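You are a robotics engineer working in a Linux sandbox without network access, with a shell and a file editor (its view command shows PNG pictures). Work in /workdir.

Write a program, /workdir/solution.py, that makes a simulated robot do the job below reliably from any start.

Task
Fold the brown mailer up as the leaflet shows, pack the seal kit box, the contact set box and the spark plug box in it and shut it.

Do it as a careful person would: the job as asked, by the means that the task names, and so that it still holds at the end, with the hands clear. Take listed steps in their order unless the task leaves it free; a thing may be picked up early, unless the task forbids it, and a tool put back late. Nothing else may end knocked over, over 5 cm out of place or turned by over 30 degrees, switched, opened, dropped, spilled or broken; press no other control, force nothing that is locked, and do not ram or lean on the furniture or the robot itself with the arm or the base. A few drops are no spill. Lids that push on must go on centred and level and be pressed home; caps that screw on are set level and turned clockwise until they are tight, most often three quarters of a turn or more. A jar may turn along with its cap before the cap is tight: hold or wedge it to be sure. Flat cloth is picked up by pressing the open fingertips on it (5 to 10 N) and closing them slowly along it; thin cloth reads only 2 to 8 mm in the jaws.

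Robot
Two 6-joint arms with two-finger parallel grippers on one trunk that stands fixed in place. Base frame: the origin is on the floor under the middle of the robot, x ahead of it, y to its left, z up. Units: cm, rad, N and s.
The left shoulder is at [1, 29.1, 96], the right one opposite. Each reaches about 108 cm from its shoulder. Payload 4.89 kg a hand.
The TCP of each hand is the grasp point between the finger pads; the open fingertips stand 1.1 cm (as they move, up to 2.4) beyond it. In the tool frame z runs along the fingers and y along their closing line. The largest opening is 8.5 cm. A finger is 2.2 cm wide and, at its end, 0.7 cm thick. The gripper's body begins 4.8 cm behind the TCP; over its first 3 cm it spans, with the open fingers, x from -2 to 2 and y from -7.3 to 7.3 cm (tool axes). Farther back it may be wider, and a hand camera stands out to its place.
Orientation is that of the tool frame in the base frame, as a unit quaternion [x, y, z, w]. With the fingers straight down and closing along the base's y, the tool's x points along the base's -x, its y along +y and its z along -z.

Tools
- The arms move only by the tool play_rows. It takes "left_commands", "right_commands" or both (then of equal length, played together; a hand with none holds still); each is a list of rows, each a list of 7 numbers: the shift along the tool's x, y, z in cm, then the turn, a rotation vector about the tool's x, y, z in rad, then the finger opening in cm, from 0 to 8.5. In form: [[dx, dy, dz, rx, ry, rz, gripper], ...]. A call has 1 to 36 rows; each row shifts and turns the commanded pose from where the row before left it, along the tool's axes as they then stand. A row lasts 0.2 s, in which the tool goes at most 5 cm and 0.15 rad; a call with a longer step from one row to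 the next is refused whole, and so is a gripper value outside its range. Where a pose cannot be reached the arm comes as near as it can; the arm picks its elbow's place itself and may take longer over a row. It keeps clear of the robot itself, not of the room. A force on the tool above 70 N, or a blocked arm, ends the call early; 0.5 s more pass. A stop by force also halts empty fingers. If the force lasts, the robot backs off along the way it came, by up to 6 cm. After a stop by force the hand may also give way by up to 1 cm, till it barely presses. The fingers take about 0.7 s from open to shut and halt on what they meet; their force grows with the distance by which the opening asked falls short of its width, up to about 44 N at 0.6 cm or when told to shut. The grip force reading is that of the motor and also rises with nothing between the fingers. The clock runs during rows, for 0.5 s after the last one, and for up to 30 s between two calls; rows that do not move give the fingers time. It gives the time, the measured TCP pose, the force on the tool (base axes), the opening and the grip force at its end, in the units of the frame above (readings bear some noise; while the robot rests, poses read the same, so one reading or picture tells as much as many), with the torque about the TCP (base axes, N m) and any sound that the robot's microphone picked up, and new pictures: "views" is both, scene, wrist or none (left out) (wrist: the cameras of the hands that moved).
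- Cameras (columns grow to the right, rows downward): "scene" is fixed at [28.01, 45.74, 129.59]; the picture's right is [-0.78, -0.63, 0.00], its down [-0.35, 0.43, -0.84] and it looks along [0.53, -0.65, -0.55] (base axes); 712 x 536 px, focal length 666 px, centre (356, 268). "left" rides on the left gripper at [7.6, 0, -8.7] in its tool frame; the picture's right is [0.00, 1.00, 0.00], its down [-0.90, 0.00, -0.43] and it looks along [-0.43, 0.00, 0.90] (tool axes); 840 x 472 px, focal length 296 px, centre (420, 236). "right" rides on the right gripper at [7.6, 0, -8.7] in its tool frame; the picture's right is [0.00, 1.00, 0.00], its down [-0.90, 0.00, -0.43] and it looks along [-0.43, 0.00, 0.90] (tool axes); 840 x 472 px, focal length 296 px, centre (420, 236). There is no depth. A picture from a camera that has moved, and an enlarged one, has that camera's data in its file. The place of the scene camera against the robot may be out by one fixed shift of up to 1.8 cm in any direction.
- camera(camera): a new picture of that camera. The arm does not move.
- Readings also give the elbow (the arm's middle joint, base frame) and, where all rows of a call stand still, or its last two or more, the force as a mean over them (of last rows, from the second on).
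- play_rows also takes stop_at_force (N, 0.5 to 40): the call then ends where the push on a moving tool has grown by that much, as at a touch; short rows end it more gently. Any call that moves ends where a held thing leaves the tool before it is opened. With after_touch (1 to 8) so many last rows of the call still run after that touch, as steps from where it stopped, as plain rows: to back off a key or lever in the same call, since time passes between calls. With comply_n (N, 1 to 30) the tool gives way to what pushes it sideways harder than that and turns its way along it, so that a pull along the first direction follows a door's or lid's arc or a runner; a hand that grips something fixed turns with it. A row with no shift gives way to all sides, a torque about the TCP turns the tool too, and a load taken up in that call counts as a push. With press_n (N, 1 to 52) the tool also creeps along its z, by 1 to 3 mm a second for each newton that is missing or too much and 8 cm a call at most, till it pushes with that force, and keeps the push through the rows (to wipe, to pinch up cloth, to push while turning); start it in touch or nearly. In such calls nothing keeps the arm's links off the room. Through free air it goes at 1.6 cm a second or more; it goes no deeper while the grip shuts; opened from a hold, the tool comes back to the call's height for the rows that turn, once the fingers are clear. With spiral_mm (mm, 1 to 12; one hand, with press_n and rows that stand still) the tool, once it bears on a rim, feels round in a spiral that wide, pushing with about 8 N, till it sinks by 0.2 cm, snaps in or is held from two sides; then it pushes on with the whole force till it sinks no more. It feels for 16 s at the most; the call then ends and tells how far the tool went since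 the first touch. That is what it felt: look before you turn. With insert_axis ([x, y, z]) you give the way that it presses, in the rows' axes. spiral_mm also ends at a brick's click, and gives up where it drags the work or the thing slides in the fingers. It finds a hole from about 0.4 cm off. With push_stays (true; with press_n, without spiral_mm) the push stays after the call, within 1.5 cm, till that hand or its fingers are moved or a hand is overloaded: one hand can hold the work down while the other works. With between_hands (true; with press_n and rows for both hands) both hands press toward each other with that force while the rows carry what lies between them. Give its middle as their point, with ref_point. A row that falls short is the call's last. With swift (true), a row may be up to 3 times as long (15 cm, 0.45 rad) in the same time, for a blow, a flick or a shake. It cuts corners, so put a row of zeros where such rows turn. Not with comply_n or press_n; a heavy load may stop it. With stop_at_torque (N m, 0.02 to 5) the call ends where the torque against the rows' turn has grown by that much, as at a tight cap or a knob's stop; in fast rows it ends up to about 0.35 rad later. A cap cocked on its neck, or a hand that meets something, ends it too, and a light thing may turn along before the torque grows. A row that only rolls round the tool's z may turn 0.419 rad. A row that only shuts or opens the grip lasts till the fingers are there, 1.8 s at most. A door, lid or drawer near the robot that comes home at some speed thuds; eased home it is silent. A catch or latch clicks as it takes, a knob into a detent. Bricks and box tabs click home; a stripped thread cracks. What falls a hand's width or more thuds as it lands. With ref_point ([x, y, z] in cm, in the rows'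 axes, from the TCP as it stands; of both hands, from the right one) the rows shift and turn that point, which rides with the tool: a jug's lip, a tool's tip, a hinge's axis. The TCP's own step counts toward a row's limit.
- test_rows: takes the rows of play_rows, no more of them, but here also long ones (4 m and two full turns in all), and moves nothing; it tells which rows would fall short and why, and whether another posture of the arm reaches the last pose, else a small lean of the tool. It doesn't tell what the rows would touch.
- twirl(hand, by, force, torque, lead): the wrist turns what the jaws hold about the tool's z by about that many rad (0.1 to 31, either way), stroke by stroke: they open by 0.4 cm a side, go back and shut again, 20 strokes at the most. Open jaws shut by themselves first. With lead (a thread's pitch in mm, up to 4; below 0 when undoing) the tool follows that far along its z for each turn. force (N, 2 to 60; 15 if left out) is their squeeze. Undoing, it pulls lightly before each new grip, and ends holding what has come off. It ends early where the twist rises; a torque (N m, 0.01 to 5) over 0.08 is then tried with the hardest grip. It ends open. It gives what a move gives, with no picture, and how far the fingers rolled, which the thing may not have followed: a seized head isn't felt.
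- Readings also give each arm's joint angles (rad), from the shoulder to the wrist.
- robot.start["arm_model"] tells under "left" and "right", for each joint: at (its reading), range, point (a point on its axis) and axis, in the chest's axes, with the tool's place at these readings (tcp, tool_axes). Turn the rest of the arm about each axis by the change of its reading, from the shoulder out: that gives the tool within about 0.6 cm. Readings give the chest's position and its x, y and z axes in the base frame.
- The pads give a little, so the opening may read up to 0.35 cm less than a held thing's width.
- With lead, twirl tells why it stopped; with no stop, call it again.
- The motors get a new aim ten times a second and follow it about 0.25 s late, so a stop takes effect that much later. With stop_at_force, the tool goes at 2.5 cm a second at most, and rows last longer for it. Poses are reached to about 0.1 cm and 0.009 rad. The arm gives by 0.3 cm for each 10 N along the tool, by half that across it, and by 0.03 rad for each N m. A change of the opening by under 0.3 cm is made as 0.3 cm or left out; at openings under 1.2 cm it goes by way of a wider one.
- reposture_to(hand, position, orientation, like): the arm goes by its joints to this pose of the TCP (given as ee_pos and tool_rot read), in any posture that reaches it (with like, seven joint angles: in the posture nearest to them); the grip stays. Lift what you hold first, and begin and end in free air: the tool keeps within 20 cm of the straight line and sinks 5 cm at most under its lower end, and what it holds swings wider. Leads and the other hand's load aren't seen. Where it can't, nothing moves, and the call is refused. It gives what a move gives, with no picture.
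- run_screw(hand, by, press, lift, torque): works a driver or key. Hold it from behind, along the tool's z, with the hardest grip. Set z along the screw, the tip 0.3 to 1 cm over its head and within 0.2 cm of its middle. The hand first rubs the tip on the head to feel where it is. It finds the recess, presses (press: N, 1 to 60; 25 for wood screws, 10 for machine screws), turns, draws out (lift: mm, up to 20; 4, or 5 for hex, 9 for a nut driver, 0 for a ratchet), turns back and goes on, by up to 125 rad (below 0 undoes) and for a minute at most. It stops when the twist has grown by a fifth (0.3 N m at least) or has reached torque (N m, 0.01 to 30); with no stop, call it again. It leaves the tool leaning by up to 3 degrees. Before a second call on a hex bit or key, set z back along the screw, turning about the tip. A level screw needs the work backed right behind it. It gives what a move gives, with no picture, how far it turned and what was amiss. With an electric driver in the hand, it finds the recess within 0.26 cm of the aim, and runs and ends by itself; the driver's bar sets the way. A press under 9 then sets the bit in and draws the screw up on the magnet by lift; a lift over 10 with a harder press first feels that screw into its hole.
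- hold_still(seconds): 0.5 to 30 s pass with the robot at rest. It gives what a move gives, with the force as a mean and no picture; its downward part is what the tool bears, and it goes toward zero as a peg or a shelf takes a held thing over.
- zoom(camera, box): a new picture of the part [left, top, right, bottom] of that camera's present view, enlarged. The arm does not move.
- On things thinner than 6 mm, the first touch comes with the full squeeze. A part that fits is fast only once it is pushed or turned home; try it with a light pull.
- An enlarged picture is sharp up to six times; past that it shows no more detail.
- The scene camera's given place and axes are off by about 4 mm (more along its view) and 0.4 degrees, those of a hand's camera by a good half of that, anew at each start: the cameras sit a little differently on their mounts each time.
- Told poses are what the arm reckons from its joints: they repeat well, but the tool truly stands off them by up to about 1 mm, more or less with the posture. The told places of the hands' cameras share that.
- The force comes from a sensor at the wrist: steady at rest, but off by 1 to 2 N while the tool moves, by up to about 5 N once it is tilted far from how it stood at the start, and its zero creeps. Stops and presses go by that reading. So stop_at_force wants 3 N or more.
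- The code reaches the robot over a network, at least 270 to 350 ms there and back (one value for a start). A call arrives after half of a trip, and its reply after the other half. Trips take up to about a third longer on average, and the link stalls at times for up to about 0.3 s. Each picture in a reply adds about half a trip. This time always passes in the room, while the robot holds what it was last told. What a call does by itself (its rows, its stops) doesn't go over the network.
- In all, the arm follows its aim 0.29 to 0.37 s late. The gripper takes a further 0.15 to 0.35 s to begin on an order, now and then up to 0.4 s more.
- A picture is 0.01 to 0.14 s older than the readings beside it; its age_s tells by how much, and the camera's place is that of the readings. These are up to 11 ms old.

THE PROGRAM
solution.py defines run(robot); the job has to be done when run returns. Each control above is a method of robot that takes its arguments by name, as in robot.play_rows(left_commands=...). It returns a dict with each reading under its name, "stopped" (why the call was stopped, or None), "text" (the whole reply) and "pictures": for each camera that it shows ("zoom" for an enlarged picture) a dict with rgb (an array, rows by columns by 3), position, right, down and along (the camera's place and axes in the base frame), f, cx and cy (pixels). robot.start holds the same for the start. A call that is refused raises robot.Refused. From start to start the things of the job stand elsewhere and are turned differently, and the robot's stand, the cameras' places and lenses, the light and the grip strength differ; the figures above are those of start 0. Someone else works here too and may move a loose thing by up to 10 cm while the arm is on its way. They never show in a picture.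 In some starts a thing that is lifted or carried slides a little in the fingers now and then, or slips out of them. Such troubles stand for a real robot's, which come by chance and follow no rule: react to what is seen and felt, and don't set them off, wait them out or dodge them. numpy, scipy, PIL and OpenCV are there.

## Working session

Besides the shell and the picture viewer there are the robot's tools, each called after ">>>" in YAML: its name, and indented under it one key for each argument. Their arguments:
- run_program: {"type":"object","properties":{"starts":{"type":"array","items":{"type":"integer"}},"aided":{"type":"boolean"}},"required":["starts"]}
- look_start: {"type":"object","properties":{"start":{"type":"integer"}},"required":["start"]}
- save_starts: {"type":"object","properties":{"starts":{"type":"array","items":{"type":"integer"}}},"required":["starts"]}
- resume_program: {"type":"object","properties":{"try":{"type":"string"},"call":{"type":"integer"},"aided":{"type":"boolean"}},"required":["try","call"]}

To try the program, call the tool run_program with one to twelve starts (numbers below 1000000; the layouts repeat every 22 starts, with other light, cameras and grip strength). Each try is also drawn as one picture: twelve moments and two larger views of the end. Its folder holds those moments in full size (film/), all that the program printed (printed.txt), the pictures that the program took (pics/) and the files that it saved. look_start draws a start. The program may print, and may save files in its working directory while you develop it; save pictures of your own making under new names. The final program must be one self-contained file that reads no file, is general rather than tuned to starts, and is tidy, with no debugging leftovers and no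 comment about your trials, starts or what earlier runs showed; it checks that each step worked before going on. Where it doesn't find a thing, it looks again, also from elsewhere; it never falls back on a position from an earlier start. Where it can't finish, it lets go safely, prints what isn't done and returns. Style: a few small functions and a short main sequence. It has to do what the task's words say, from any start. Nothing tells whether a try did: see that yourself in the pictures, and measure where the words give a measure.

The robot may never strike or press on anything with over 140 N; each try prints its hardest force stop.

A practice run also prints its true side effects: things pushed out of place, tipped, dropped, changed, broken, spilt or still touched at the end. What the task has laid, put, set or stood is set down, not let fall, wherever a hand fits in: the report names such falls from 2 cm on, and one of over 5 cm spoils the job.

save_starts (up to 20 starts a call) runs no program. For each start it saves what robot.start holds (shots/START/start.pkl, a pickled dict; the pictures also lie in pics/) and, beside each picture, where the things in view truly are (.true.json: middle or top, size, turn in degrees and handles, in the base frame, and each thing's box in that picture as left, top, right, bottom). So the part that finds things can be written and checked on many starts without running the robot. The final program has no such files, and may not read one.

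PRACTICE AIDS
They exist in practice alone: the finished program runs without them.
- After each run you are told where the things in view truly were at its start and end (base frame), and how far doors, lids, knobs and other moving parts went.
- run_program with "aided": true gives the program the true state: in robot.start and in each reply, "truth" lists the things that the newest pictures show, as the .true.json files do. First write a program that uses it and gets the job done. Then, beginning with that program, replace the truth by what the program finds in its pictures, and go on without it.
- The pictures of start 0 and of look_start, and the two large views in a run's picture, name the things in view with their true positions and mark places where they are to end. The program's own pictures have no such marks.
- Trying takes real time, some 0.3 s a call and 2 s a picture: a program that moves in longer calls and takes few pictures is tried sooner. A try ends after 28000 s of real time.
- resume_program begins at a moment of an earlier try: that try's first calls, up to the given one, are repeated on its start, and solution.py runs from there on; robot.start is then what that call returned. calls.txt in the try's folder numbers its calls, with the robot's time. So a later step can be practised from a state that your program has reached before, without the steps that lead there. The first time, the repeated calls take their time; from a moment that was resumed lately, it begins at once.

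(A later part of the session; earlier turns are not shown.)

>>> run_program:
  starts: [111,113,115,123,124,126,127,128,129,130,131]
  aided: true

```text
start 111: the program ran to its end; ended at 634 s after 256 calls; force stops 0; side effects: none; picture: runs/040_start111/film.png
truly, at the start (base frame, cm): brown mailer middle [66.4, 4.2, 74.1], turned -89.0 degrees; seal kit box middle [85.7, -33.1, 74.9], turned 91.0 degrees; brown mailer inside top [66.8, 4.2, 74.3], turned -89.0 degrees; contact set box middle [81.7, -16.3, 74.9], turned -81.0 degrees; spark plug box middle [91.9, 34.4, 75.1], turned -142.0 degrees; brown mailer left front ear middle [57.8, 16.1, 74.1], turned to -0.0 degrees (shut 90.0, open 0.0); brown mailer left inner wall middle [66.1, 23.4, 74.1], turned to 0.0 degrees (shut 90.0, open 0.0); brown mailer left wall top middle [66.1, 20.2, 74.1], turned to 0.0 degrees (shut 90.0, open 0.0); brown mailer left outer wall middle [66.2, 17.0, 74.1], turned to -0.0 degrees (shut 90.0, open 0.0); brown mailer right front ear middle [58.1, -7.9, 74.1], turned to -0.0 degrees (shut 90.0, open 0.0); brown mailer right inner wall middle [66.7, -14.9, 74.1], turned to 0.0 degrees (shut 90.0, open 0.0); brown mailer right wall top middle [66.6, -11.8, 74.1], turned to 0.0 degrees (shut 90.0, open 0.0); brown mailer right outer wall middle [66.6, -8.5, 74.1], turned to -0.0 degrees (shut 90.0, open 0.0); brown mailer left back ear middle [74.6, 16.3, 74.1], turned to 0.0 degrees (shut 90.0, open 0.0); brown mailer front wall middle [57.8, 4.1, 74.1], turned to -0.0 degrees (shut 90.0, open 0.0); brown mailer right back ear middle [75.0, -7.6, 74.1], turned to 0.0 degrees (shut 90.0, open 0.0)
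truly, at the end (base frame, cm): brown mailer right wall top middle [66.8, -5.2, 79.9], turned to 93.8 degrees (shut 90.0, open 0.0); brown mailer left wall top middle [66.6, 13.8, 79.9], turned to 93.5 degrees (shut 90.0, open 0.0); brown mailer right outer wall middle [66.8, -5.5, 77.1], turned to 89.5 degrees (shut 90.0, open 0.0); brown mailer left outer wall middle [66.5, 14.2, 77.1], turned to 89.5 degrees (shut 90.0, open 0.0); brown mailer right lid wing middle [66.9, -4.4, 77.6], turned to 88.9 degrees (shut 90.0, open 0.0); brown mailer left lid wing middle [66.6, 13.1, 77.6], turned to 88.9 degrees (shut 90.0, open 0.0); brown mailer right inner wall middle [66.8, -4.8, 77.1], turned to 85.5 degrees (shut 90.0, open 0.0); brown mailer left inner wall middle [66.6, 13.4, 77.1], turned to 85.8 degrees (shut 90.0, open 0.0); brown mailer lid middle [66.7, 4.3, 79.7], turned to 91.2 degrees (shut 90.0, open 0.0); brown mailer front wall middle [61.0, 4.2, 77.0], turned to 89.2 degrees (shut 90.0, open 0.0); brown mailer tuck flap middle [61.3, 4.2, 76.9], turned to 88.3 degrees (shut 90.0, open 0.0); brown mailer back wall middle [72.3, 4.4, 77.1], turned to 91.2 degrees (shut 90.0, open 0.0)
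truly, parts that move: brown mailer left front ear turns from 90 (shut) to 0 (open) degrees: -0 at the start, -72.3 to 172 on the way, 89.5 at the end; brown mailer left inner wall turns from 90 (shut) to 0 (open) degrees: 0 at the start, 0 to 110.6 on the way, 85.8 at the end; brown mailer left wall top turns from 90 (shut) to 0 (open) degrees: 0 at the start, 0 to 95 on the way, 93.5 at the end; brown mailer left outer wall turns from 90 (shut) to 0 (open) degrees: -0 at the start, -0 to 90.6 on the way, 89.5 at the end; brown mailer right front ear turns from 90 (shut) to 0 (open) degrees: -0 at the start, -72.6 to 170.4 on the way, 89.5 at the end; brown mailer right inner wall turns from 90 (shut) to 0 (open) degrees: 0 at the start, 0 to 110.9 on the way, 85.5 at the end; brown mailer right wall top turns from 90 (shut) to 0 (open) degrees: 0 at the start, 0 to 98.2 on the way, 93.8 at the end; brown mailer right outer wall turns from 90 (shut) to 0 (open) degrees: -0 at the start, -0 to 90.5 on the way, 89.5 at the end
The mailer is folded, packed and shut.

start 113: the program ran to its end; ended at 652 s after 280 calls; force stops 0; side effects: none; picture: runs/040_start113/film.png
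truly, at the start (base frame, cm): brown mailer middle [60.2, 12.8, 74.1], turned -66.0 degrees; seal kit box middle [76.4, -17.2, 74.9], turned -97.0 degrees; brown mailer inside top [60.6, 13.0, 74.3], turned -66.0 degrees; contact set box middle [81.4, -1.6, 74.9], turned 52.0 degrees; spark plug box middle [88.7, 37.6, 75.1], turned 67.0 degrees; brown mailer left wall top middle [53.6, 27.3, 74.1], turned to 0.0 degrees (shut 90.0, open 0.0); brown mailer left inner wall middle [52.3, 30.2, 74.1], turned to 0.0 degrees (shut 90.0, open 0.0); brown mailer left outer wall middle [55.0, 24.4, 74.1], turned to -0.0 degrees (shut 90.0, open 0.0); brown mailer right front ear middle [57.5, -1.6, 74.1], turned to -0.0 degrees (shut 90.0, open 0.0); brown mailer left back ear middle [62.9, 27.2, 74.1], turned to 0.0 degrees (shut 90.0, open 0.0); brown mailer left front ear middle [47.6, 20.2, 74.1], turned to -0.0 degrees (shut 90.0, open 0.0); brown mailer right inner wall middle [68.2, -4.7, 74.1], turned to 0.0 degrees (shut 90.0, open 0.0); brown mailer right wall top middle [66.9, -1.8, 74.1], turned to 0.0 degrees (shut 90.0, open 0.0); brown mailer left lid wing middle [71.3, 29.7, 74.1], turned to 0.0 degrees (shut 90.0, open 0.0); brown mailer right outer wall middle [65.5, 1.2, 74.1], turned to -0.0 degrees (shut 90.0, open 0.0); brown mailer back wall middle [68.0, 16.3, 74.1], turned to -0.0 degrees (shut 90.0, open 0.0)
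truly, at the end (base frame, cm): brown mailer left wall top middle [63.2, 13.7, 80.0], turned to 89.8 degrees (shut 90.0, open 0.0); brown mailer right wall top middle [64.0, -5.4, 79.9], turned to 93.8 degrees (shut 90.0, open 0.0); brown mailer left outer wall middle [63.2, 14.0, 77.1], turned to 89.5 degrees (shut 90.0, open 0.0); brown mailer left lid wing middle [63.3, 12.9, 77.6], turned to 88.9 degrees (shut 90.0, open 0.0); brown mailer right outer wall middle [64.0, -5.7, 77.1], turned to 89.5 degrees (shut 90.0, open 0.0); brown mailer right lid wing middle [64.0, -4.6, 77.6], turned to 88.9 degrees (shut 90.0, open 0.0); brown mailer left inner wall middle [63.3, 13.3, 77.1], turned to 89.5 degrees (shut 90.0, open 0.0); brown mailer right inner wall middle [64.0, -5.0, 77.1], turned to 85.5 degrees (shut 90.0, open 0.0); brown mailer lid middle [63.7, 4.1, 79.7], turned to 91.1 degrees (shut 90.0, open 0.0); brown mailer front wall middle [57.9, 3.9, 77.0], turned to 89.1 degrees (shut 90.0, open 0.0); brown mailer tuck flap middle [58.2, 3.9, 76.9], turned to 88.5 degrees (shut 90.0, open 0.0); brown mailer back wall middle [69.2, 4.4, 77.1], turned to 91.3 degrees (shut 90.0, open 0.0)
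truly, parts that move: brown mailer left wall top turns from 90 (shut) to 0 (open) degrees: 0 at the start, 0 to 89.9 on the way, 89.8 at the end; brown mailer left inner wall turns from 90 (shut) to 0 (open) degrees: 0 at the start, 0 to 114.4 on the way, 89.5 at the end; brown mailer left outer wall turns from 90 (shut) to 0 (open) degrees: -0 at the start, -0 to 90.5 on the way, 89.5 at the end; brown mailer right front ear turns from 90 (shut) to 0 (open) degrees: -0 at the start, -74.9 to 170.8 on the way, 89.5 at the end; brown mailer left back ear turns from 90 (shut) to 0 (open) degrees: 0 at the start, -66.9 to 172 on the way, 89.5 at the end; brown mailer left front ear turns from 90 (shut) to 0 (open) degrees: -0 at the start, -73.6 to 172 on the way, 89.5 at the end; brown mailer right inner wall turns from 90 (shut) to 0 (open) degrees: 0 at the start, 0 to 107.9 on the way, 85.5 at the end; brown mailer right wall top turns from 90 (shut) to 0 (open) degrees: 0 at the start, 0 to 98.6 on the way, 93.8 at the end
The mailer is folded, packed and shut.

start 115: the program ran to its end; ended at 638 s after 264 calls; force stops 0; side effects: none; picture: runs/040_start115/film.png
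truly, at the start (base frame, cm): brown mailer middle [73.5, 4.7, 74.1], turned -77.0 degrees; seal kit box middle [88.6, -19.9, 74.9], turned -99.0 degrees; brown mailer inside top [73.8, 4.8, 74.3], turned -77.0 degrees; contact set box middle [77.0, -23.2, 74.9], turned -74.0 degrees; spark plug box middle [85.1, 37.1, 75.1], turned -81.0 degrees; brown mailer left inner wall middle [69.3, 23.4, 74.1], turned to 0.0 degrees (shut 90.0, open 0.0); brown mailer left wall top middle [70.0, 20.3, 74.1], turned to 0.0 degrees (shut 90.0, open 0.0); brown mailer left outer wall middle [70.7, 17.2, 74.1], turned to -0.0 degrees (shut 90.0, open 0.0); brown mailer left back ear middle [79.0, 18.3, 74.1], turned to 0.0 degrees (shut 90.0, open 0.0); brown mailer left front ear middle [62.6, 14.6, 74.1], turned to -0.0 degrees (shut 90.0, open 0.0); brown mailer left lid wing middle [87.7, 19.0, 74.1], turned to 0.0 degrees (shut 90.0, open 0.0); brown mailer right front ear middle [67.9, -8.8, 74.1], turned to -0.0 degrees (shut 90.0, open 0.0); brown mailer right inner wall middle [77.7, -14.0, 74.1], turned to 0.0 degrees (shut 90.0, open 0.0); brown mailer right wall top middle [77.0, -10.9, 74.1], turned to 0.0 degrees (shut 90.0, open 0.0); brown mailer back wall middle [81.8, 6.6, 74.1], turned to -0.0 degrees (shut 90.0, open 0.0); brown mailer right outer wall middle [76.3, -7.7, 74.1], turned to -0.0 degrees (shut 90.0, open 0.0)
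truly, at the end (base frame, cm): brown mailer left wall top middle [71.8, 13.9, 79.9], turned to 93.5 degrees (shut 90.0, open 0.0); brown mailer right wall top middle [72.2, -5.2, 79.9], turned to 93.7 degrees (shut 90.0, open 0.0); brown mailer left outer wall middle [71.8, 14.2, 77.1], turned to 89.5 degrees (shut 90.0, open 0.0); brown mailer left lid wing middle [71.9, 13.1, 77.6], turned to 88.9 degrees (shut 90.0, open 0.0); brown mailer right outer wall middle [72.2, -5.5, 77.1], turned to 89.5 degrees (shut 90.0, open 0.0); brown mailer right lid wing middle [72.2, -4.4, 77.6], turned to 88.9 degrees (shut 90.0, open 0.0); brown mailer left inner wall middle [71.8, 13.5, 77.1], turned to 85.8 degrees (shut 90.0, open 0.0); brown mailer right inner wall middle [72.2, -4.8, 77.1], turned to 85.5 degrees (shut 90.0, open 0.0); brown mailer lid middle [72.0, 4.3, 79.7], turned to 91.2 degrees (shut 90.0, open 0.0); brown mailer front wall middle [66.3, 4.2, 77.0], turned to 89.2 degrees (shut 90.0, open 0.0); brown mailer tuck flap middle [66.6, 4.2, 76.9], turned to 88.4 degrees (shut 90.0, open 0.0); brown mailer back wall middle [77.6, 4.4, 77.1], turned to 91.2 degrees (shut 90.0, open 0.0)
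truly, parts that move: brown mailer left inner wall turns from 90 (shut) to 0 (open) degrees: 0 at the start, 0 to 110.7 on the way, 85.8 at the end; brown mailer left wall top turns from 90 (shut) to 0 (open) degrees: 0 at the start, 0 to 95.2 on the way, 93.5 at the end; brown mailer left outer wall turns from 90 (shut) to 0 (open) degrees: -0 at the start, -0 to 90.8 on the way, 89.5 at the end; brown mailer left back ear turns from 90 (shut) to 0 (open) degrees: 0 at the start, -69.7 to 172 on the way, 89.5 at the end; brown mailer left front ear turns from 90 (shut) to 0 (open) degrees: -0 at the start, -72.4 to 172 on the way, 89.5 at the end; brown mailer left lid wing turns from 90 (shut) to 0 (open) degrees: 0 at the start, -0.7 to 93.7 on the way, 88.9 at the end; brown mailer right front ear turns from 90 (shut) to 0 (open) degrees: -0 at the start, -74.2 to 171.9 on the way, 89.5 at the end; brown mailer right inner wall turns from 90 (shut) to 0 (open) degrees: 0 at the start, 0 to 106.9 on the way, 85.5 at the end
The mailer is folded, packed and shut.

start 123: the program ran to its end; ended at 710 s after 304 calls; force stops 0; side effects: none; picture: runs/040_start123/film.png
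truly, at the start (base frame, cm): brown mailer middle [64.5, 8.5, 74.1], turned -64.0 degrees; seal kit box middle [88.2, -22.9, 74.9], turned 41.0 degrees; brown mailer inside top [64.9, 8.7, 74.3], turned -64.0 degrees; contact set box middle [99.7, -4.9, 74.9], turned 113.0 degrees; spark plug box middle [87.2, 40.7, 75.1], turned 62.0 degrees; brown mailer left back ear middle [66.8, 23.0, 74.1], turned to 0.0 degrees (shut 90.0, open 0.0); brown mailer left lid wing middle [75.1, 25.7, 74.1], turned to 0.0 degrees (shut 90.0, open 0.0); brown mailer left wall top middle [57.5, 22.9, 74.1], turned to 0.0 degrees (shut 90.0, open 0.0); brown mailer left outer wall middle [58.9, 20.0, 74.1], turned to -0.0 degrees (shut 90.0, open 0.0); brown mailer left inner wall middle [56.1, 25.7, 74.1], turned to 0.0 degrees (shut 90.0, open 0.0); brown mailer back wall middle [72.2, 12.3, 74.1], turned to -0.0 degrees (shut 90.0, open 0.0); brown mailer lid middle [79.8, 15.9, 74.1], turned to -0.0 degrees (shut 90.0, open 0.0); brown mailer left front ear middle [51.7, 15.6, 74.1], turned to -0.0 degrees (shut 90.0, open 0.0); brown mailer tuck flap middle [87.0, 19.5, 74.1], turned to -0.0 degrees (shut 90.0, open 0.0); brown mailer right inner wall middle [72.9, -8.7, 74.1], turned to 0.0 degrees (shut 90.0, open 0.0); brown mailer front wall middle [56.9, 4.8, 74.1], turned to 0.0 degrees (shut 90.0, open 0.0)
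truly, at the end (base frame, cm): brown mailer right wall top middle [63.0, -6.1, 79.9], turned to 93.8 degrees (shut 90.0, open 0.0); brown mailer left wall top middle [62.8, 13.0, 79.9], turned to 93.5 degrees (shut 90.0, open 0.0); brown mailer right outer wall middle [63.0, -6.4, 77.1], turned to 89.5 degrees (shut 90.0, open 0.0); brown mailer left outer wall middle [62.8, 13.3, 77.1], turned to 89.5 degrees (shut 90.0, open 0.0); brown mailer right lid wing middle [63.0, -5.3, 77.6], turned to 88.9 degrees (shut 90.0, open 0.0); brown mailer left lid wing middle [62.8, 12.2, 77.6], turned to 88.9 degrees (shut 90.0, open 0.0); brown mailer right inner wall middle [63.0, -5.7, 77.1], turned to 85.5 degrees (shut 90.0, open 0.0); brown mailer left inner wall middle [62.8, 12.6, 77.1], turned to 85.8 degrees (shut 90.0, open 0.0); brown mailer lid middle [62.9, 3.5, 79.7], turned to 91.1 degrees (shut 90.0, open 0.0); brown mailer front wall middle [57.2, 3.4, 77.0], turned to 89.1 degrees (shut 90.0, open 0.0); brown mailer tuck flap middle [57.5, 3.4, 76.9], turned to 88.4 degrees (shut 90.0, open 0.0); brown mailer back wall middle [68.5, 3.5, 77.1], turned to 91.3 degrees (shut 90.0, open 0.0)
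truly, parts that move: brown mailer left back ear turns from 90 (shut) to 0 (open) degrees: 0 at the start, -70.1 to 171.9 on the way, 89.5 at the end; brown mailer left lid wing turns from 90 (shut) to 0 (open) degrees: 0 at the start, -1.4 to 96.1 on the way, 88.9 at the end; brown mailer left wall top turns from 90 (shut) to 0 (open) degrees: 0 at the start, 0 to 95.3 on the way, 93.5 at the end; brown mailer left outer wall turns from 90 (shut) to 0 (open) degrees: -0 at the start, -0 to 90.8 on the way, 89.5 at the end; brown mailer left inner wall turns from 90 (shut) to 0 (open) degrees: 0 at the start, 0 to 112.8 on the way, 85.8 at the end; brown mailer back wall turns from 90 (shut) to 0 (open) degrees: -0 at the start, -0 to 158.7 on the way, 91.3 at the end; brown mailer lid turns from 90 (shut) to 0 (open) degrees: -0 at the start, -43 to 91.1 on the way, 91.1 at the end; brown mailer left front ear turns from 90 (shut) to 0 (open) degrees: -0 at the start, -72.8 to 172 on the way, 89.5 at the end
pack the boxes: stopped in row 22 (right hand): the held thing left the tool; the commanded pose is now the measured one
pack the boxes: stopped in row 4 (left hand): the held thing left the tool; the commanded pose is now the measured one
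pack the boxes: stopped in row 16 (left hand): the held thing left the tool; the commanded pose is now the measured one
The mailer is folded, packed and shut.

start 124: the program ran to its end; ended at 679 s after 275 calls; force stops 0; side effects: none; picture: runs/040_start124/film.png
truly, at the start (base frame, cm): brown mailer middle [78.4, 17.2, 74.1], turned -82.0 degrees; seal kit box middle [92.6, -4.1, 74.9], turned 26.0 degrees; brown mailer inside top [78.8, 17.3, 74.3], turned -82.0 degrees; contact set box middle [92.5, -22.9, 74.9], turned -151.0 degrees; spark plug box middle [87.9, 35.5, 75.1], turned 152.0 degrees; brown mailer left front ear middle [68.3, 27.9, 74.1], turned to -0.0 degrees (shut 90.0, open 0.0); brown mailer left inner wall middle [75.6, 36.2, 74.1], turned to 0.0 degrees (shut 90.0, open 0.0); brown mailer left wall top middle [76.1, 33.0, 74.1], turned to 0.0 degrees (shut 90.0, open 0.0); brown mailer left outer wall middle [76.5, 29.8, 74.1], turned to -0.0 degrees (shut 90.0, open 0.0); brown mailer right front ear middle [71.8, 4.1, 74.1], turned to -0.0 degrees (shut 90.0, open 0.0); brown mailer right inner wall middle [81.2, -1.7, 74.1], turned to 0.0 degrees (shut 90.0, open 0.0); brown mailer right wall top middle [80.7, 1.4, 74.1], turned to 0.0 degrees (shut 90.0, open 0.0); brown mailer left back ear middle [85.0, 30.3, 74.1], turned to 0.0 degrees (shut 90.0, open 0.0); brown mailer front wall middle [70.0, 16.0, 74.1], turned to 0.0 degrees (shut 90.0, open 0.0); brown mailer right outer wall middle [80.2, 4.6, 74.1], turned to -0.0 degrees (shut 90.0, open 0.0); brown mailer back wall middle [86.9, 18.5, 74.1], turned to -0.0 degrees (shut 90.0, open 0.0)
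truly, at the end (base frame, cm): brown mailer left wall top middle [65.4, 13.5, 79.9], turned to 93.6 degrees (shut 90.0, open 0.0); brown mailer right wall top middle [66.3, -5.5, 79.9], turned to 93.7 degrees (shut 90.0, open 0.0); brown mailer left outer wall middle [65.4, 13.9, 77.1], turned to 89.5 degrees (shut 90.0, open 0.0); brown mailer left lid wing middle [65.5, 12.7, 77.6], turned to 88.9 degrees (shut 90.0, open 0.0); brown mailer right outer wall middle [66.3, -5.8, 77.1], turned to 89.5 degrees (shut 90.0, open 0.0); brown mailer right lid wing middle [66.3, -4.7, 77.6], turned to 88.9 degrees (shut 90.0, open 0.0); brown mailer left inner wall middle [65.4, 13.1, 77.1], turned to 85.7 degrees (shut 90.0, open 0.0); brown mailer right inner wall middle [66.3, -5.1, 77.1], turned to 85.5 degrees (shut 90.0, open 0.0); brown mailer lid middle [65.9, 4.0, 79.7], turned to 91.1 degrees (shut 90.0, open 0.0); brown mailer front wall middle [60.2, 3.8, 77.0], turned to 89.1 degrees (shut 90.0, open 0.0); brown mailer tuck flap middle [60.5, 3.8, 76.9], turned to 88.4 degrees (shut 90.0, open 0.0); brown mailer back wall middle [71.4, 4.3, 77.1], turned to 91.3 degrees (shut 90.0, open 0.0)
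truly, parts that move: brown mailer left front ear turns from 90 (shut) to 0 (open) degrees: -0 at the start, -72.4 to 172 on the way, 89.5 at the end; brown mailer left inner wall turns from 90 (shut) to 0 (open) degrees: 0 at the start, 0 to 110.3 on the way, 85.7 at the end; brown mailer left wall top turns from 90 (shut) to 0 (open) degrees: 0 at the start, 0 to 95 on the way, 93.6 at the end; brown mailer left outer wall turns from 90 (shut) to 0 (open) degrees: -0 at the start, -0 to 90.8 on the way, 89.5 at the end; brown mailer right front ear turns from 90 (shut) to 0 (open) degrees: -0 at the start, -73.4 to 170.7 on the way, 89.5 at the end; brown mailer right inner wall turns from 90 (shut) to 0 (open) degrees: 0 at the start, 0 to 108.8 on the way, 85.5 at the end; brown mailer right wall top turns from 90 (shut) to 0 (open) degrees: 0 at the start, -0.2 to 98.8 on the way, 93.7 at the end; brown mailer left back ear turns from 90 (shut) to 0 (open) degrees: 0 at the start, -70 to 172 on the way, 89.5 at the end
move the spark plug box out of the way: a finger met the spark plug box
The mailer is folded, packed and shut.

start 126: the program ran to its end; ended at 650 s after 264 calls; force stops 0; side effects: none; picture: runs/040_start126/film.png
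truly, at the start (base frame, cm): brown mailer middle [55.6, 2.8, 74.1], turned -87.0 degrees; seal kit box middle [83.4, -14.2, 74.9], turned -84.0 degrees; brown mailer inside top [56.0, 2.8, 74.3], turned -87.0 degrees; contact set box middle [72.5, -30.7, 74.9], turned 163.0 degrees; spark plug box middle [76.1, 22.4, 75.1], turned -86.0 degrees; brown mailer left wall top middle [54.8, 18.8, 74.1], turned to 0.0 degrees (shut 90.0, open 0.0); brown mailer left outer wall middle [55.0, 15.5, 74.1], turned to -0.0 degrees (shut 90.0, open 0.0); brown mailer left inner wall middle [54.6, 22.0, 74.1], turned to 0.0 degrees (shut 90.0, open 0.0); brown mailer left front ear middle [46.6, 14.3, 74.1], turned to -0.0 degrees (shut 90.0, open 0.0); brown mailer right inner wall middle [56.6, -16.3, 74.1], turned to 0.0 degrees (shut 90.0, open 0.0); brown mailer right wall top middle [56.5, -13.2, 74.1], turned to 0.0 degrees (shut 90.0, open 0.0); brown mailer left back ear middle [63.4, 15.2, 74.1], turned to 0.0 degrees (shut 90.0, open 0.0); brown mailer right outer wall middle [56.3, -9.9, 74.1], turned to -0.0 degrees (shut 90.0, open 0.0); brown mailer right front ear middle [47.9, -9.6, 74.1], turned to -0.0 degrees (shut 90.0, open 0.0); brown mailer front wall middle [47.1, 2.4, 74.1], turned to 0.0 degrees (shut 90.0, open 0.0); brown mailer right back ear middle [64.7, -8.7, 74.1], turned to 0.0 degrees (shut 90.0, open 0.0)
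truly, at the end (base frame, cm): brown mailer left wall top middle [62.3, 13.5, 79.9], turned to 92.2 degrees (shut 90.0, open 0.0); brown mailer right wall top middle [62.9, -5.5, 79.9], turned to 93.7 degrees (shut 90.0, open 0.0); brown mailer left outer wall middle [62.2, 13.8, 77.1], turned to 89.5 degrees (shut 90.0, open 0.0); brown mailer right outer wall middle [63.0, -5.8, 77.1], turned to 89.5 degrees (shut 90.0, open 0.0); brown mailer right lid wing middle [62.9, -4.7, 77.6], turned to 88.9 degrees (shut 90.0, open 0.0); brown mailer left lid wing middle [62.3, 12.7, 77.6], turned to 88.9 degrees (shut 90.0, open 0.0); brown mailer left inner wall middle [62.3, 13.1, 77.1], turned to 87.1 degrees (shut 90.0, open 0.0); brown mailer right inner wall middle [62.9, -5.1, 77.1], turned to 85.6 degrees (shut 90.0, open 0.0); brown mailer lid middle [62.6, 4.0, 79.7], turned to 91.1 degrees (shut 90.0, open 0.0); brown mailer front wall middle [56.9, 3.8, 77.0], turned to 89.1 degrees (shut 90.0, open 0.0); brown mailer tuck flap middle [57.2, 3.8, 76.9], turned to 88.4 degrees (shut 90.0, open 0.0); brown mailer back wall middle [68.2, 4.2, 77.1], turned to 91.3 degrees (shut 90.0, open 0.0)
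truly, parts that move: brown mailer left wall top turns from 90 (shut) to 0 (open) degrees: 0 at the start, 0 to 92.3 on the way, 92.2 at the end; brown mailer left outer wall turns from 90 (shut) to 0 (open) degrees: -0 at the start, -0 to 90.6 on the way, 89.5 at the end; brown mailer left inner wall turns from 90 (shut) to 0 (open) degrees: 0 at the start, 0 to 111.1 on the way, 87.1 at the end; brown mailer left front ear turns from 90 (shut) to 0 (open) degrees: -0 at the start, -73.1 to 172 on the way, 89.5 at the end; brown mailer right inner wall turns from 90 (shut) to 0 (open) degrees: 0 at the start, 0 to 108 on the way, 85.6 at the end; brown mailer right wall top turns from 90 (shut) to 0 (open) degrees: 0 at the start, 0 to 98.2 on the way, 93.7 at the end; brown mailer left back ear turns from 90 (shut) to 0 (open) degrees: 0 at the start, -70.7 to 172 on the way, 89.5 at the end; brown mailer right outer wall turns from 90 (shut) to 0 (open) degrees: -0 at the start, -0 to 90.4 on the way, 89.5 at the end
The mailer is folded, packed and shut.

start 127: the program ran to its end; ended at 711 s after 295 calls; force stops 0; side effects: none; picture: runs/040_start127/film.png
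truly, at the start (base frame, cm): brown mailer middle [61.1, 11.3, 74.1], turned -119.0 degrees; seal kit box middle [61.7, -11.6, 74.9], turned 96.0 degrees; brown mailer inside top [61.5, 11.1, 74.3], turned -119.0 degrees; contact set box middle [69.9, -23.1, 74.9], turned -51.0 degrees; spark plug box middle [72.5, 36.8, 75.1], turned -58.0 degrees; brown mailer left front ear middle [59.5, 25.8, 74.1], turned to -0.0 degrees (shut 90.0, open 0.0); brown mailer front wall middle [53.6, 15.4, 74.1], turned to 0.0 degrees (shut 90.0, open 0.0); brown mailer left outer wall middle [67.2, 22.5, 74.1], turned to -0.0 degrees (shut 90.0, open 0.0); brown mailer left wall top middle [68.8, 25.3, 74.1], turned to 0.0 degrees (shut 90.0, open 0.0); brown mailer left inner wall middle [70.3, 28.1, 74.1], turned to 0.0 degrees (shut 90.0, open 0.0); brown mailer right inner wall middle [51.9, -5.6, 74.1], turned to 0.0 degrees (shut 90.0, open 0.0); brown mailer right wall top middle [53.5, -2.8, 74.1], turned to 0.0 degrees (shut 90.0, open 0.0); brown mailer right back ear middle [62.8, -3.3, 74.1], turned to 0.0 degrees (shut 90.0, open 0.0); brown mailer right outer wall middle [55.0, 0.1, 74.1], turned to -0.0 degrees (shut 90.0, open 0.0); brown mailer right front ear middle [48.0, 4.8, 74.1], turned to -0.0 degrees (shut 90.0, open 0.0); brown mailer left back ear middle [74.2, 17.8, 74.1], turned to 0.0 degrees (shut 90.0, open 0.0)
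truly, at the end (base frame, cm): brown mailer right wall top middle [59.6, -5.3, 79.9], turned to 93.8 degrees (shut 90.0, open 0.0); brown mailer left wall top middle [61.9, 13.6, 79.9], turned to 93.5 degrees (shut 90.0, open 0.0); brown mailer right outer wall middle [59.5, -5.6, 77.1], turned to 89.5 degrees (shut 90.0, open 0.0); brown mailer right lid wing middle [59.7, -4.5, 77.6], turned to 88.9 degrees (shut 90.0, open 0.0); brown mailer right inner wall middle [59.6, -4.9, 77.1], turned to 85.5 degrees (shut 90.0, open 0.0); brown mailer left outer wall middle [61.9, 14.0, 77.1], turned to 89.5 degrees (shut 90.0, open 0.0); brown mailer left lid wing middle [61.8, 12.8, 77.6], turned to 88.9 degrees (shut 90.0, open 0.0); brown mailer left inner wall middle [61.9, 13.2, 77.1], turned to 85.8 degrees (shut 90.0, open 0.0); brown mailer lid middle [60.8, 4.2, 79.7], turned to 91.1 degrees (shut 90.0, open 0.0); brown mailer front wall middle [55.1, 4.9, 77.0], turned to 89.1 degrees (shut 90.0, open 0.0); brown mailer tuck flap middle [55.4, 4.8, 76.9], turned to 88.5 degrees (shut 90.0, open 0.0); brown mailer back wall middle [66.3, 3.5, 77.1], turned to 91.3 degrees (shut 90.0, open 0.0)
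truly, parts that move: brown mailer left front ear turns from 90 (shut) to 0 (open) degrees: -0 at the start, -71.3 to 172 on the way, 89.5 at the end; brown mailer front wall turns from 90 (shut) to 0 (open) degrees: 0 at the start, 0 to 160 on the way, 89.1 at the end; brown mailer left outer wall turns from 90 (shut) to 0 (open) degrees: -0 at the start, -0 to 90.6 on the way, 89.5 at the end; brown mailer left wall top turns from 90 (shut) to 0 (open) degrees: 0 at the start, 0 to 95.2 on the way, 93.5 at the end; brown mailer left inner wall turns from 90 (shut) to 0 (open) degrees: 0 at the start, 0 to 110.3 on the way, 85.8 at the end; brown mailer right inner wall turns from 90 (shut) to 0 (open) degrees: 0 at the start, 0 to 109.3 on the way, 85.5 at the end; brown mailer right wall top turns from 90 (shut) to 0 (open) degrees: 0 at the start, -0.3 to 98.6 on the way, 93.8 at the end; brown mailer right back ear turns from 90 (shut) to 0 (open) degrees: 0 at the start, -72.1 to 165.2 on the way, 89.5 at the end
roll the right wall in till its tabs click: the side wall is not between the jaws
The mailer is folded, packed and shut.

start 128: the program ran to its end; ended at 678 s after 280 calls; force stops 0; side effects: none; picture: runs/040_start128/film.png
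truly, at the start (base frame, cm): brown mailer middle [69.5, 13.8, 74.1], turned -116.0 degrees; seal kit box middle [92.6, -17.0, 74.9], turned 18.0 degrees; brown mailer inside top [69.8, 13.6, 74.3], turned -116.0 degrees; contact set box middle [62.3, -17.6, 74.9], turned -172.0 degrees; spark plug box middle [99.7, 28.7, 75.1], turned 29.0 degrees; brown mailer right inner wall middle [61.2, -3.5, 74.1], turned to 0.0 degrees (shut 90.0, open 0.0); brown mailer right wall top middle [62.5, -0.6, 74.1], turned to 0.0 degrees (shut 90.0, open 0.0); brown mailer left front ear middle [67.1, 28.2, 74.1], turned to -0.0 degrees (shut 90.0, open 0.0); brown mailer left wall top middle [76.4, 28.2, 74.1], turned to 0.0 degrees (shut 90.0, open 0.0); brown mailer left outer wall middle [75.0, 25.3, 74.1], turned to -0.0 degrees (shut 90.0, open 0.0); brown mailer left inner wall middle [77.8, 31.0, 74.1], turned to 0.0 degrees (shut 90.0, open 0.0); brown mailer right outer wall middle [63.9, 2.3, 74.1], turned to -0.0 degrees (shut 90.0, open 0.0); brown mailer right front ear middle [56.7, 6.6, 74.1], turned to -0.0 degrees (shut 90.0, open 0.0); brown mailer right back ear middle [71.9, -0.7, 74.1], turned to 0.0 degrees (shut 90.0, open 0.0); brown mailer front wall middle [61.8, 17.5, 74.1], turned to 0.0 degrees (shut 90.0, open 0.0); brown mailer left back ear middle [82.3, 20.9, 74.1], turned to 0.0 degrees (shut 90.0, open 0.0)
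truly, at the end (base frame, cm): brown mailer right wall top middle [62.5, -5.5, 79.9], turned to 93.7 degrees (shut 90.0, open 0.0); brown mailer left wall top middle [62.8, 13.5, 79.9], turned to 93.5 degrees (shut 90.0, open 0.0); brown mailer right outer wall middle [62.5, -5.9, 77.1], turned to 89.5 degrees (shut 90.0, open 0.0); brown mailer left outer wall middle [62.8, 13.8, 77.1], turned to 89.5 degrees (shut 90.0, open 0.0); brown mailer right lid wing middle [62.5, -4.8, 77.6], turned to 88.9 degrees (shut 90.0, open 0.0); brown mailer left lid wing middle [62.8, 12.7, 77.6], turned to 88.9 degrees (shut 90.0, open 0.0); brown mailer right inner wall middle [62.5, -5.2, 77.1], turned to 85.6 degrees (shut 90.0, open 0.0); brown mailer left inner wall middle [62.8, 13.1, 77.1], turned to 85.8 degrees (shut 90.0, open 0.0); brown mailer lid middle [62.6, 4.0, 79.7], turned to 91.1 degrees (shut 90.0, open 0.0); brown mailer front wall middle [56.9, 4.1, 77.0], turned to 89.1 degrees (shut 90.0, open 0.0); brown mailer tuck flap middle [57.2, 4.1, 76.9], turned to 88.4 degrees (shut 90.0, open 0.0); brown mailer back wall middle [68.2, 3.9, 77.1], turned to 91.3 degrees (shut 90.0, open 0.0)
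truly, parts that move: brown mailer right inner wall turns from 90 (shut) to 0 (open) degrees: 0 at the start, 0 to 107.5 on the way, 85.6 at the end; brown mailer right wall top turns from 90 (shut) to 0 (open) degrees: 0 at the start, 0 to 98.2 on the way, 93.7 at the end; brown mailer left front ear turns from 90 (shut) to 0 (open) degrees: -0 at the start, -72.5 to 172 on the way, 89.5 at the end; brown mailer left wall top turns from 90 (shut) to 0 (open) degrees: 0 at the start, 0 to 95 on the way, 93.5 at the end; brown mailer left outer wall turns from 90 (shut) to 0 (open) degrees: -0 at the start, -0 to 90.5 on the way, 89.5 at the end; brown mailer left inner wall turns from 90 (shut) to 0 (open) degrees: 0 at the start, 0 to 110.6 on the way, 85.8 at the end; brown mailer right outer wall turns from 90 (shut) to 0 (open) degrees: -0 at the start, -0 to 90.4 on the way, 89.5 at the end; brown mailer right front ear turns from 90 (shut) to 0 (open) degrees: -0 at the start, -75 to 169.3 on the way, 89.5 at the end
The mailer is folded, packed and shut.

start 129: the program ran to its end; ended at 638 s after 266 calls; force stops 0; side effects: none; picture: runs/040_start129/film.png
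truly, at the start (base frame, cm): brown mailer middle [69.6, -10.5, 74.1], turned -120.0 degrees; seal kit box middle [63.8, -39.3, 74.9], turned 152.0 degrees; brown mailer inside top [69.9, -10.7, 74.3], turned -120.0 degrees; contact set box middle [76.8, -45.5, 74.9], turned -124.0 degrees; spark plug box middle [76.7, 24.2, 75.1], turned 130.0 degrees; brown mailer right inner wall middle [59.9, -27.0, 74.1], turned to 0.0 degrees (shut 90.0, open 0.0); brown mailer right wall top middle [61.5, -24.3, 74.1], turned to 0.0 degrees (shut 90.0, open 0.0); brown mailer right outer wall middle [63.1, -21.5, 74.1], turned to -0.0 degrees (shut 90.0, open 0.0); brown mailer right front ear middle [56.3, -16.6, 74.1], turned to -0.0 degrees (shut 90.0, open 0.0); brown mailer right back ear middle [70.8, -25.1, 74.1], turned to 0.0 degrees (shut 90.0, open 0.0); brown mailer left front ear middle [68.4, 4.1, 74.1], turned to -0.0 degrees (shut 90.0, open 0.0); brown mailer right lid wing middle [78.8, -28.5, 74.1], turned to 0.0 degrees (shut 90.0, open 0.0); brown mailer front wall middle [62.2, -6.2, 74.1], turned to 0.0 degrees (shut 90.0, open 0.0); brown mailer back wall middle [77.0, -14.9, 74.1], turned to -0.0 degrees (shut 90.0, open 0.0); brown mailer left outer wall middle [76.1, 0.5, 74.1], turned to -0.0 degrees (shut 90.0, open 0.0); brown mailer left wall top middle [77.7, 3.2, 74.1], turned to 0.0 degrees (shut 90.0, open 0.0)
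truly, at the end (base frame, cm): brown mailer right wall top middle [62.5, -13.2, 79.9], turned to 93.8 degrees (shut 90.0, open 0.0); brown mailer left wall top middle [62.7, 5.9, 79.9], turned to 93.6 degrees (shut 90.0, open 0.0); brown mailer right outer wall middle [62.5, -13.5, 77.1], turned to 89.5 degrees (shut 90.0, open 0.0); brown mailer right lid wing middle [62.5, -12.4, 77.6], turned to 88.9 degrees (shut 90.0, open 0.0); brown mailer left outer wall middle [62.7, 6.2, 77.1], turned to 89.5 degrees (shut 90.0, open 0.0); brown mailer left lid wing middle [62.7, 5.1, 77.6], turned to 88.9 degrees (shut 90.0, open 0.0); brown mailer right inner wall middle [62.5, -12.8, 77.1], turned to 85.5 degrees (shut 90.0, open 0.0); brown mailer left inner wall middle [62.7, 5.5, 77.1], turned to 85.7 degrees (shut 90.0, open 0.0); brown mailer lid middle [62.6, -3.7, 79.7], turned to 91.1 degrees (shut 90.0, open 0.0); brown mailer front wall middle [56.9, -3.6, 77.0], turned to 89.1 degrees (shut 90.0, open 0.0); brown mailer tuck flap middle [57.2, -3.6, 76.9], turned to 88.5 degrees (shut 90.0, open 0.0); brown mailer back wall middle [68.2, -3.7, 77.1], turned to 91.3 degrees (shut 90.0, open 0.0)
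truly, parts that move: brown mailer right inner wall turns from 90 (shut) to 0 (open) degrees: 0 at the start, 0 to 108.7 on the way, 85.5 at the end; brown mailer right wall top turns from 90 (shut) to 0 (open) degrees: 0 at the start, 0 to 98.1 on the way, 93.8 at the end; brown mailer right outer wall turns from 90 (shut) to 0 (open) degrees: -0 at the start, -0 to 90.5 on the way, 89.5 at the end; brown mailer right front ear turns from 90 (shut) to 0 (open) degrees: -0 at the start, -71.3 to 170.7 on the way, 89.5 at the end; brown mailer right back ear turns from 90 (shut) to 0 (open) degrees: 0 at the start, -70.6 to 164.4 on the way, 89.5 at the end; brown mailer left front ear turns from 90 (shut) to 0 (open) degrees: -0 at the start, -71.2 to 172 on the way, 89.5 at the end; brown mailer right lid wing turns from 90 (shut) to 0 (open) degrees: 0 at the start, -8.8 to 100.8 on the way, 88.9 at the end; brown mailer front wall turns from 90 (shut) to 0 (open) degrees: 0 at the start, 0 to 159.1 on the way, 89.1 at the end
The mailer is folded, packed and shut.

start 130: the program ran to its end; ended at 700 s after 286 calls; force stops 0; side effects: none; picture: runs/040_start130/film.png
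truly, at the start (base frame, cm): brown mailer middle [76.6, 0.0, 74.1], turned 31.0 degrees; seal kit box middle [68.6, -25.4, 74.9], turned -113.0 degrees; brown mailer inside top [76.4, 0.4, 74.3], turned 31.0 degrees; contact set box middle [80.6, -21.9, 74.9], turned -91.0 degrees; spark plug box middle [76.5, 40.3, 75.1], turned 89.0 degrees; brown mailer tuck flap middle [63.7, 21.4, 74.1], turned to -0.0 degrees (shut 90.0, open 0.0); brown mailer right lid wing middle [77.0, 20.2, 74.1], turned to 0.0 degrees (shut 90.0, open 0.0); brown mailer left front ear middle [70.8, -13.4, 74.1], turned to -0.0 degrees (shut 90.0, open 0.0); brown mailer lid middle [67.8, 14.5, 74.1], turned to -0.0 degrees (shut 90.0, open 0.0); brown mailer left inner wall middle [60.3, -9.9, 74.1], turned to 0.0 degrees (shut 90.0, open 0.0); brown mailer left wall top middle [63.0, -8.3, 74.1], turned to 0.0 degrees (shut 90.0, open 0.0); brown mailer left outer wall middle [65.7, -6.6, 74.1], turned to -0.0 degrees (shut 90.0, open 0.0); brown mailer left lid wing middle [58.5, 9.0, 74.1], turned to 0.0 degrees (shut 90.0, open 0.0); brown mailer right back ear middle [82.5, 13.5, 74.1], turned to 0.0 degrees (shut 90.0, open 0.0); brown mailer front wall middle [81.1, -7.2, 74.1], turned to 0.0 degrees (shut 90.0, open 0.0); brown mailer back wall middle [72.2, 7.4, 74.1], turned to -0.0 degrees (shut 90.0, open 0.0)
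truly, at the end (base frame, cm): brown mailer left wall top middle [61.7, 13.3, 79.9], turned to 93.5 degrees (shut 90.0, open 0.0); brown mailer right wall top middle [62.4, -5.7, 79.9], turned to 93.8 degrees (shut 90.0, open 0.0); brown mailer left outer wall middle [61.7, 13.7, 77.1], turned to 89.5 degrees (shut 90.0, open 0.0); brown mailer left lid wing middle [61.8, 12.6, 77.6], turned to 88.9 degrees (shut 90.0, open 0.0); brown mailer right outer wall middle [62.5, -6.0, 77.1], turned to 89.5 degrees (shut 90.0, open 0.0); brown mailer right lid wing middle [62.4, -4.9, 77.6], turned to 88.9 degrees (shut 90.0, open 0.0); brown mailer left inner wall middle [61.7, 13.0, 77.1], turned to 85.8 degrees (shut 90.0, open 0.0); brown mailer right inner wall middle [62.4, -5.3, 77.1], turned to 85.5 degrees (shut 90.0, open 0.0); brown mailer lid middle [62.1, 3.8, 79.7], turned to 91.1 degrees (shut 90.0, open 0.0); brown mailer front wall middle [56.4, 3.6, 77.0], turned to 89.1 degrees (shut 90.0, open 0.0); brown mailer tuck flap middle [56.7, 3.6, 76.9], turned to 88.5 degrees (shut 90.0, open 0.0); brown mailer back wall middle [67.7, 4.1, 77.1], turned to 91.3 degrees (shut 90.0, open 0.0)
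truly, parts that move: brown mailer tuck flap turns from 90 (shut) to 0 (open) degrees: -0 at the start, -0 to 108.9 on the way, 88.5 at the end; brown mailer right lid wing turns from 90 (shut) to 0 (open) degrees: 0 at the start, -1.4 to 98.8 on the way, 88.9 at the end; brown mailer left front ear turns from 90 (shut) to 0 (open) degrees: -0 at the start, -73.3 to 172 on the way, 89.5 at the end; brown mailer lid turns from 90 (shut) to 0 (open) degrees: -0 at the start, -43 to 91.1 on the way, 91.1 at the end; brown mailer left inner wall turns from 90 (shut) to 0 (open) degrees: 0 at the start, 0 to 110.1 on the way, 85.8 at the end; brown mailer left wall top turns from 90 (shut) to 0 (open) degrees: 0 at the start, 0 to 95.1 on the way, 93.5 at the end; brown mailer left outer wall turns from 90 (shut) to 0 (open) degrees: -0 at the start, -0 to 90.6 on the way, 89.5 at the end; brown mailer left lid wing turns from 90 (shut) to 0 (open) degrees: 0 at the start, -0.4 to 98.6 on the way, 88.9 at the end
The mailer is folded, packed and shut.

start 131: the program ran to its end; ended at 639 s after 266 calls; force stops 0; side effects: none; picture: runs/040_start131/film.png
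truly, at the start (base frame, cm): brown mailer middle [66.4, 9.0, 74.1], turned -118.0 degrees; seal kit box middle [75.1, -22.5, 74.9], turned 73.0 degrees; brown mailer inside top [66.7, 8.8, 74.3], turned -118.0 degrees; contact set box middle [94.6, -28.6, 74.9], turned -62.0 degrees; spark plug box middle [90.0, 29.6, 75.1], turned -96.0 degrees; brown mailer left front ear middle [64.5, 23.5, 74.1], turned to -0.0 degrees (shut 90.0, open 0.0); brown mailer left wall top middle [73.8, 23.1, 74.1], turned to 0.0 degrees (shut 90.0, open 0.0); brown mailer left inner wall middle [75.3, 25.9, 74.1], turned to 0.0 degrees (shut 90.0, open 0.0); brown mailer left outer wall middle [72.3, 20.2, 74.1], turned to -0.0 degrees (shut 90.0, open 0.0); brown mailer front wall middle [58.8, 12.9, 74.1], turned to 0.0 degrees (shut 90.0, open 0.0); brown mailer left back ear middle [79.4, 15.6, 74.1], turned to 0.0 degrees (shut 90.0, open 0.0); brown mailer right inner wall middle [57.4, -8.0, 74.1], turned to 0.0 degrees (shut 90.0, open 0.0); brown mailer right back ear middle [68.2, -5.6, 74.1], turned to 0.0 degrees (shut 90.0, open 0.0); brown mailer right lid wing middle [76.4, -8.6, 74.1], turned to 0.0 degrees (shut 90.0, open 0.0); brown mailer right wall top middle [58.9, -5.2, 74.1], turned to 0.0 degrees (shut 90.0, open 0.0); brown mailer right outer wall middle [60.4, -2.3, 74.1], turned to -0.0 degrees (shut 90.0, open 0.0)
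truly, at the end (base frame, cm): brown mailer right wall top middle [62.0, -5.4, 79.9], turned to 93.8 degrees (shut 90.0, open 0.0); brown mailer left wall top middle [62.3, 13.7, 79.9], turned to 93.4 degrees (shut 90.0, open 0.0); brown mailer right outer wall middle [62.0, -5.7, 77.1], turned to 89.5 degrees (shut 90.0, open 0.0); brown mailer right lid wing middle [62.1, -4.6, 77.6], turned to 88.9 degrees (shut 90.0, open 0.0); brown mailer left outer wall middle [62.3, 14.0, 77.1], turned to 89.5 degrees (shut 90.0, open 0.0); brown mailer left lid wing middle [62.3, 12.9, 77.6], turned to 88.9 degrees (shut 90.0, open 0.0); brown mailer right inner wall middle [62.0, -5.0, 77.1], turned to 85.5 degrees (shut 90.0, open 0.0); brown mailer left inner wall middle [62.3, 13.3, 77.1], turned to 85.9 degrees (shut 90.0, open 0.0); brown mailer lid middle [62.2, 4.2, 79.7], turned to 91.1 degrees (shut 90.0, open 0.0); brown mailer front wall middle [56.5, 4.2, 77.0], turned to 89.1 degrees (shut 90.0, open 0.0); brown mailer tuck flap middle [56.8, 4.2, 76.9], turned to 88.4 degrees (shut 90.0, open 0.0); brown mailer back wall middle [67.8, 4.1, 77.1], turned to 91.3 degrees (shut 90.0, open 0.0)
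truly, parts that move: brown mailer left front ear turns from 90 (shut) to 0 (open) degrees: -0 at the start, -72.5 to 172 on the way, 89.5 at the end; brown mailer left wall top turns from 90 (shut) to 0 (open) degrees: 0 at the start, 0 to 93.7 on the way, 93.4 at the end; brown mailer left inner wall turns from 90 (shut) to 0 (open) degrees: 0 at the start, 0 to 109.9 on the way, 85.9 at the end; brown mailer left outer wall turns from 90 (shut) to 0 (open) degrees: -0 at the start, -0 to 90.5 on the way, 89.5 at the end; brown mailer front wall turns from 90 (shut) to 0 (open) degrees: 0 at the start, 0 to 159.9 on the way, 89.1 at the end; brown mailer left back ear turns from 90 (shut) to 0 (open) degrees: 0 at the start, -71.8 to 172 on the way, 89.5 at the end; brown mailer right inner wall turns from 90 (shut) to 0 (open) degrees: 0 at the start, 0 to 107.1 on the way, 85.5 at the end; brown mailer right back ear turns from 90 (shut) to 0 (open) degrees: 0 at the start, -71.8 to 163.4 on the way, 89.5 at the end
The mailer is folded, packed and shut.
```

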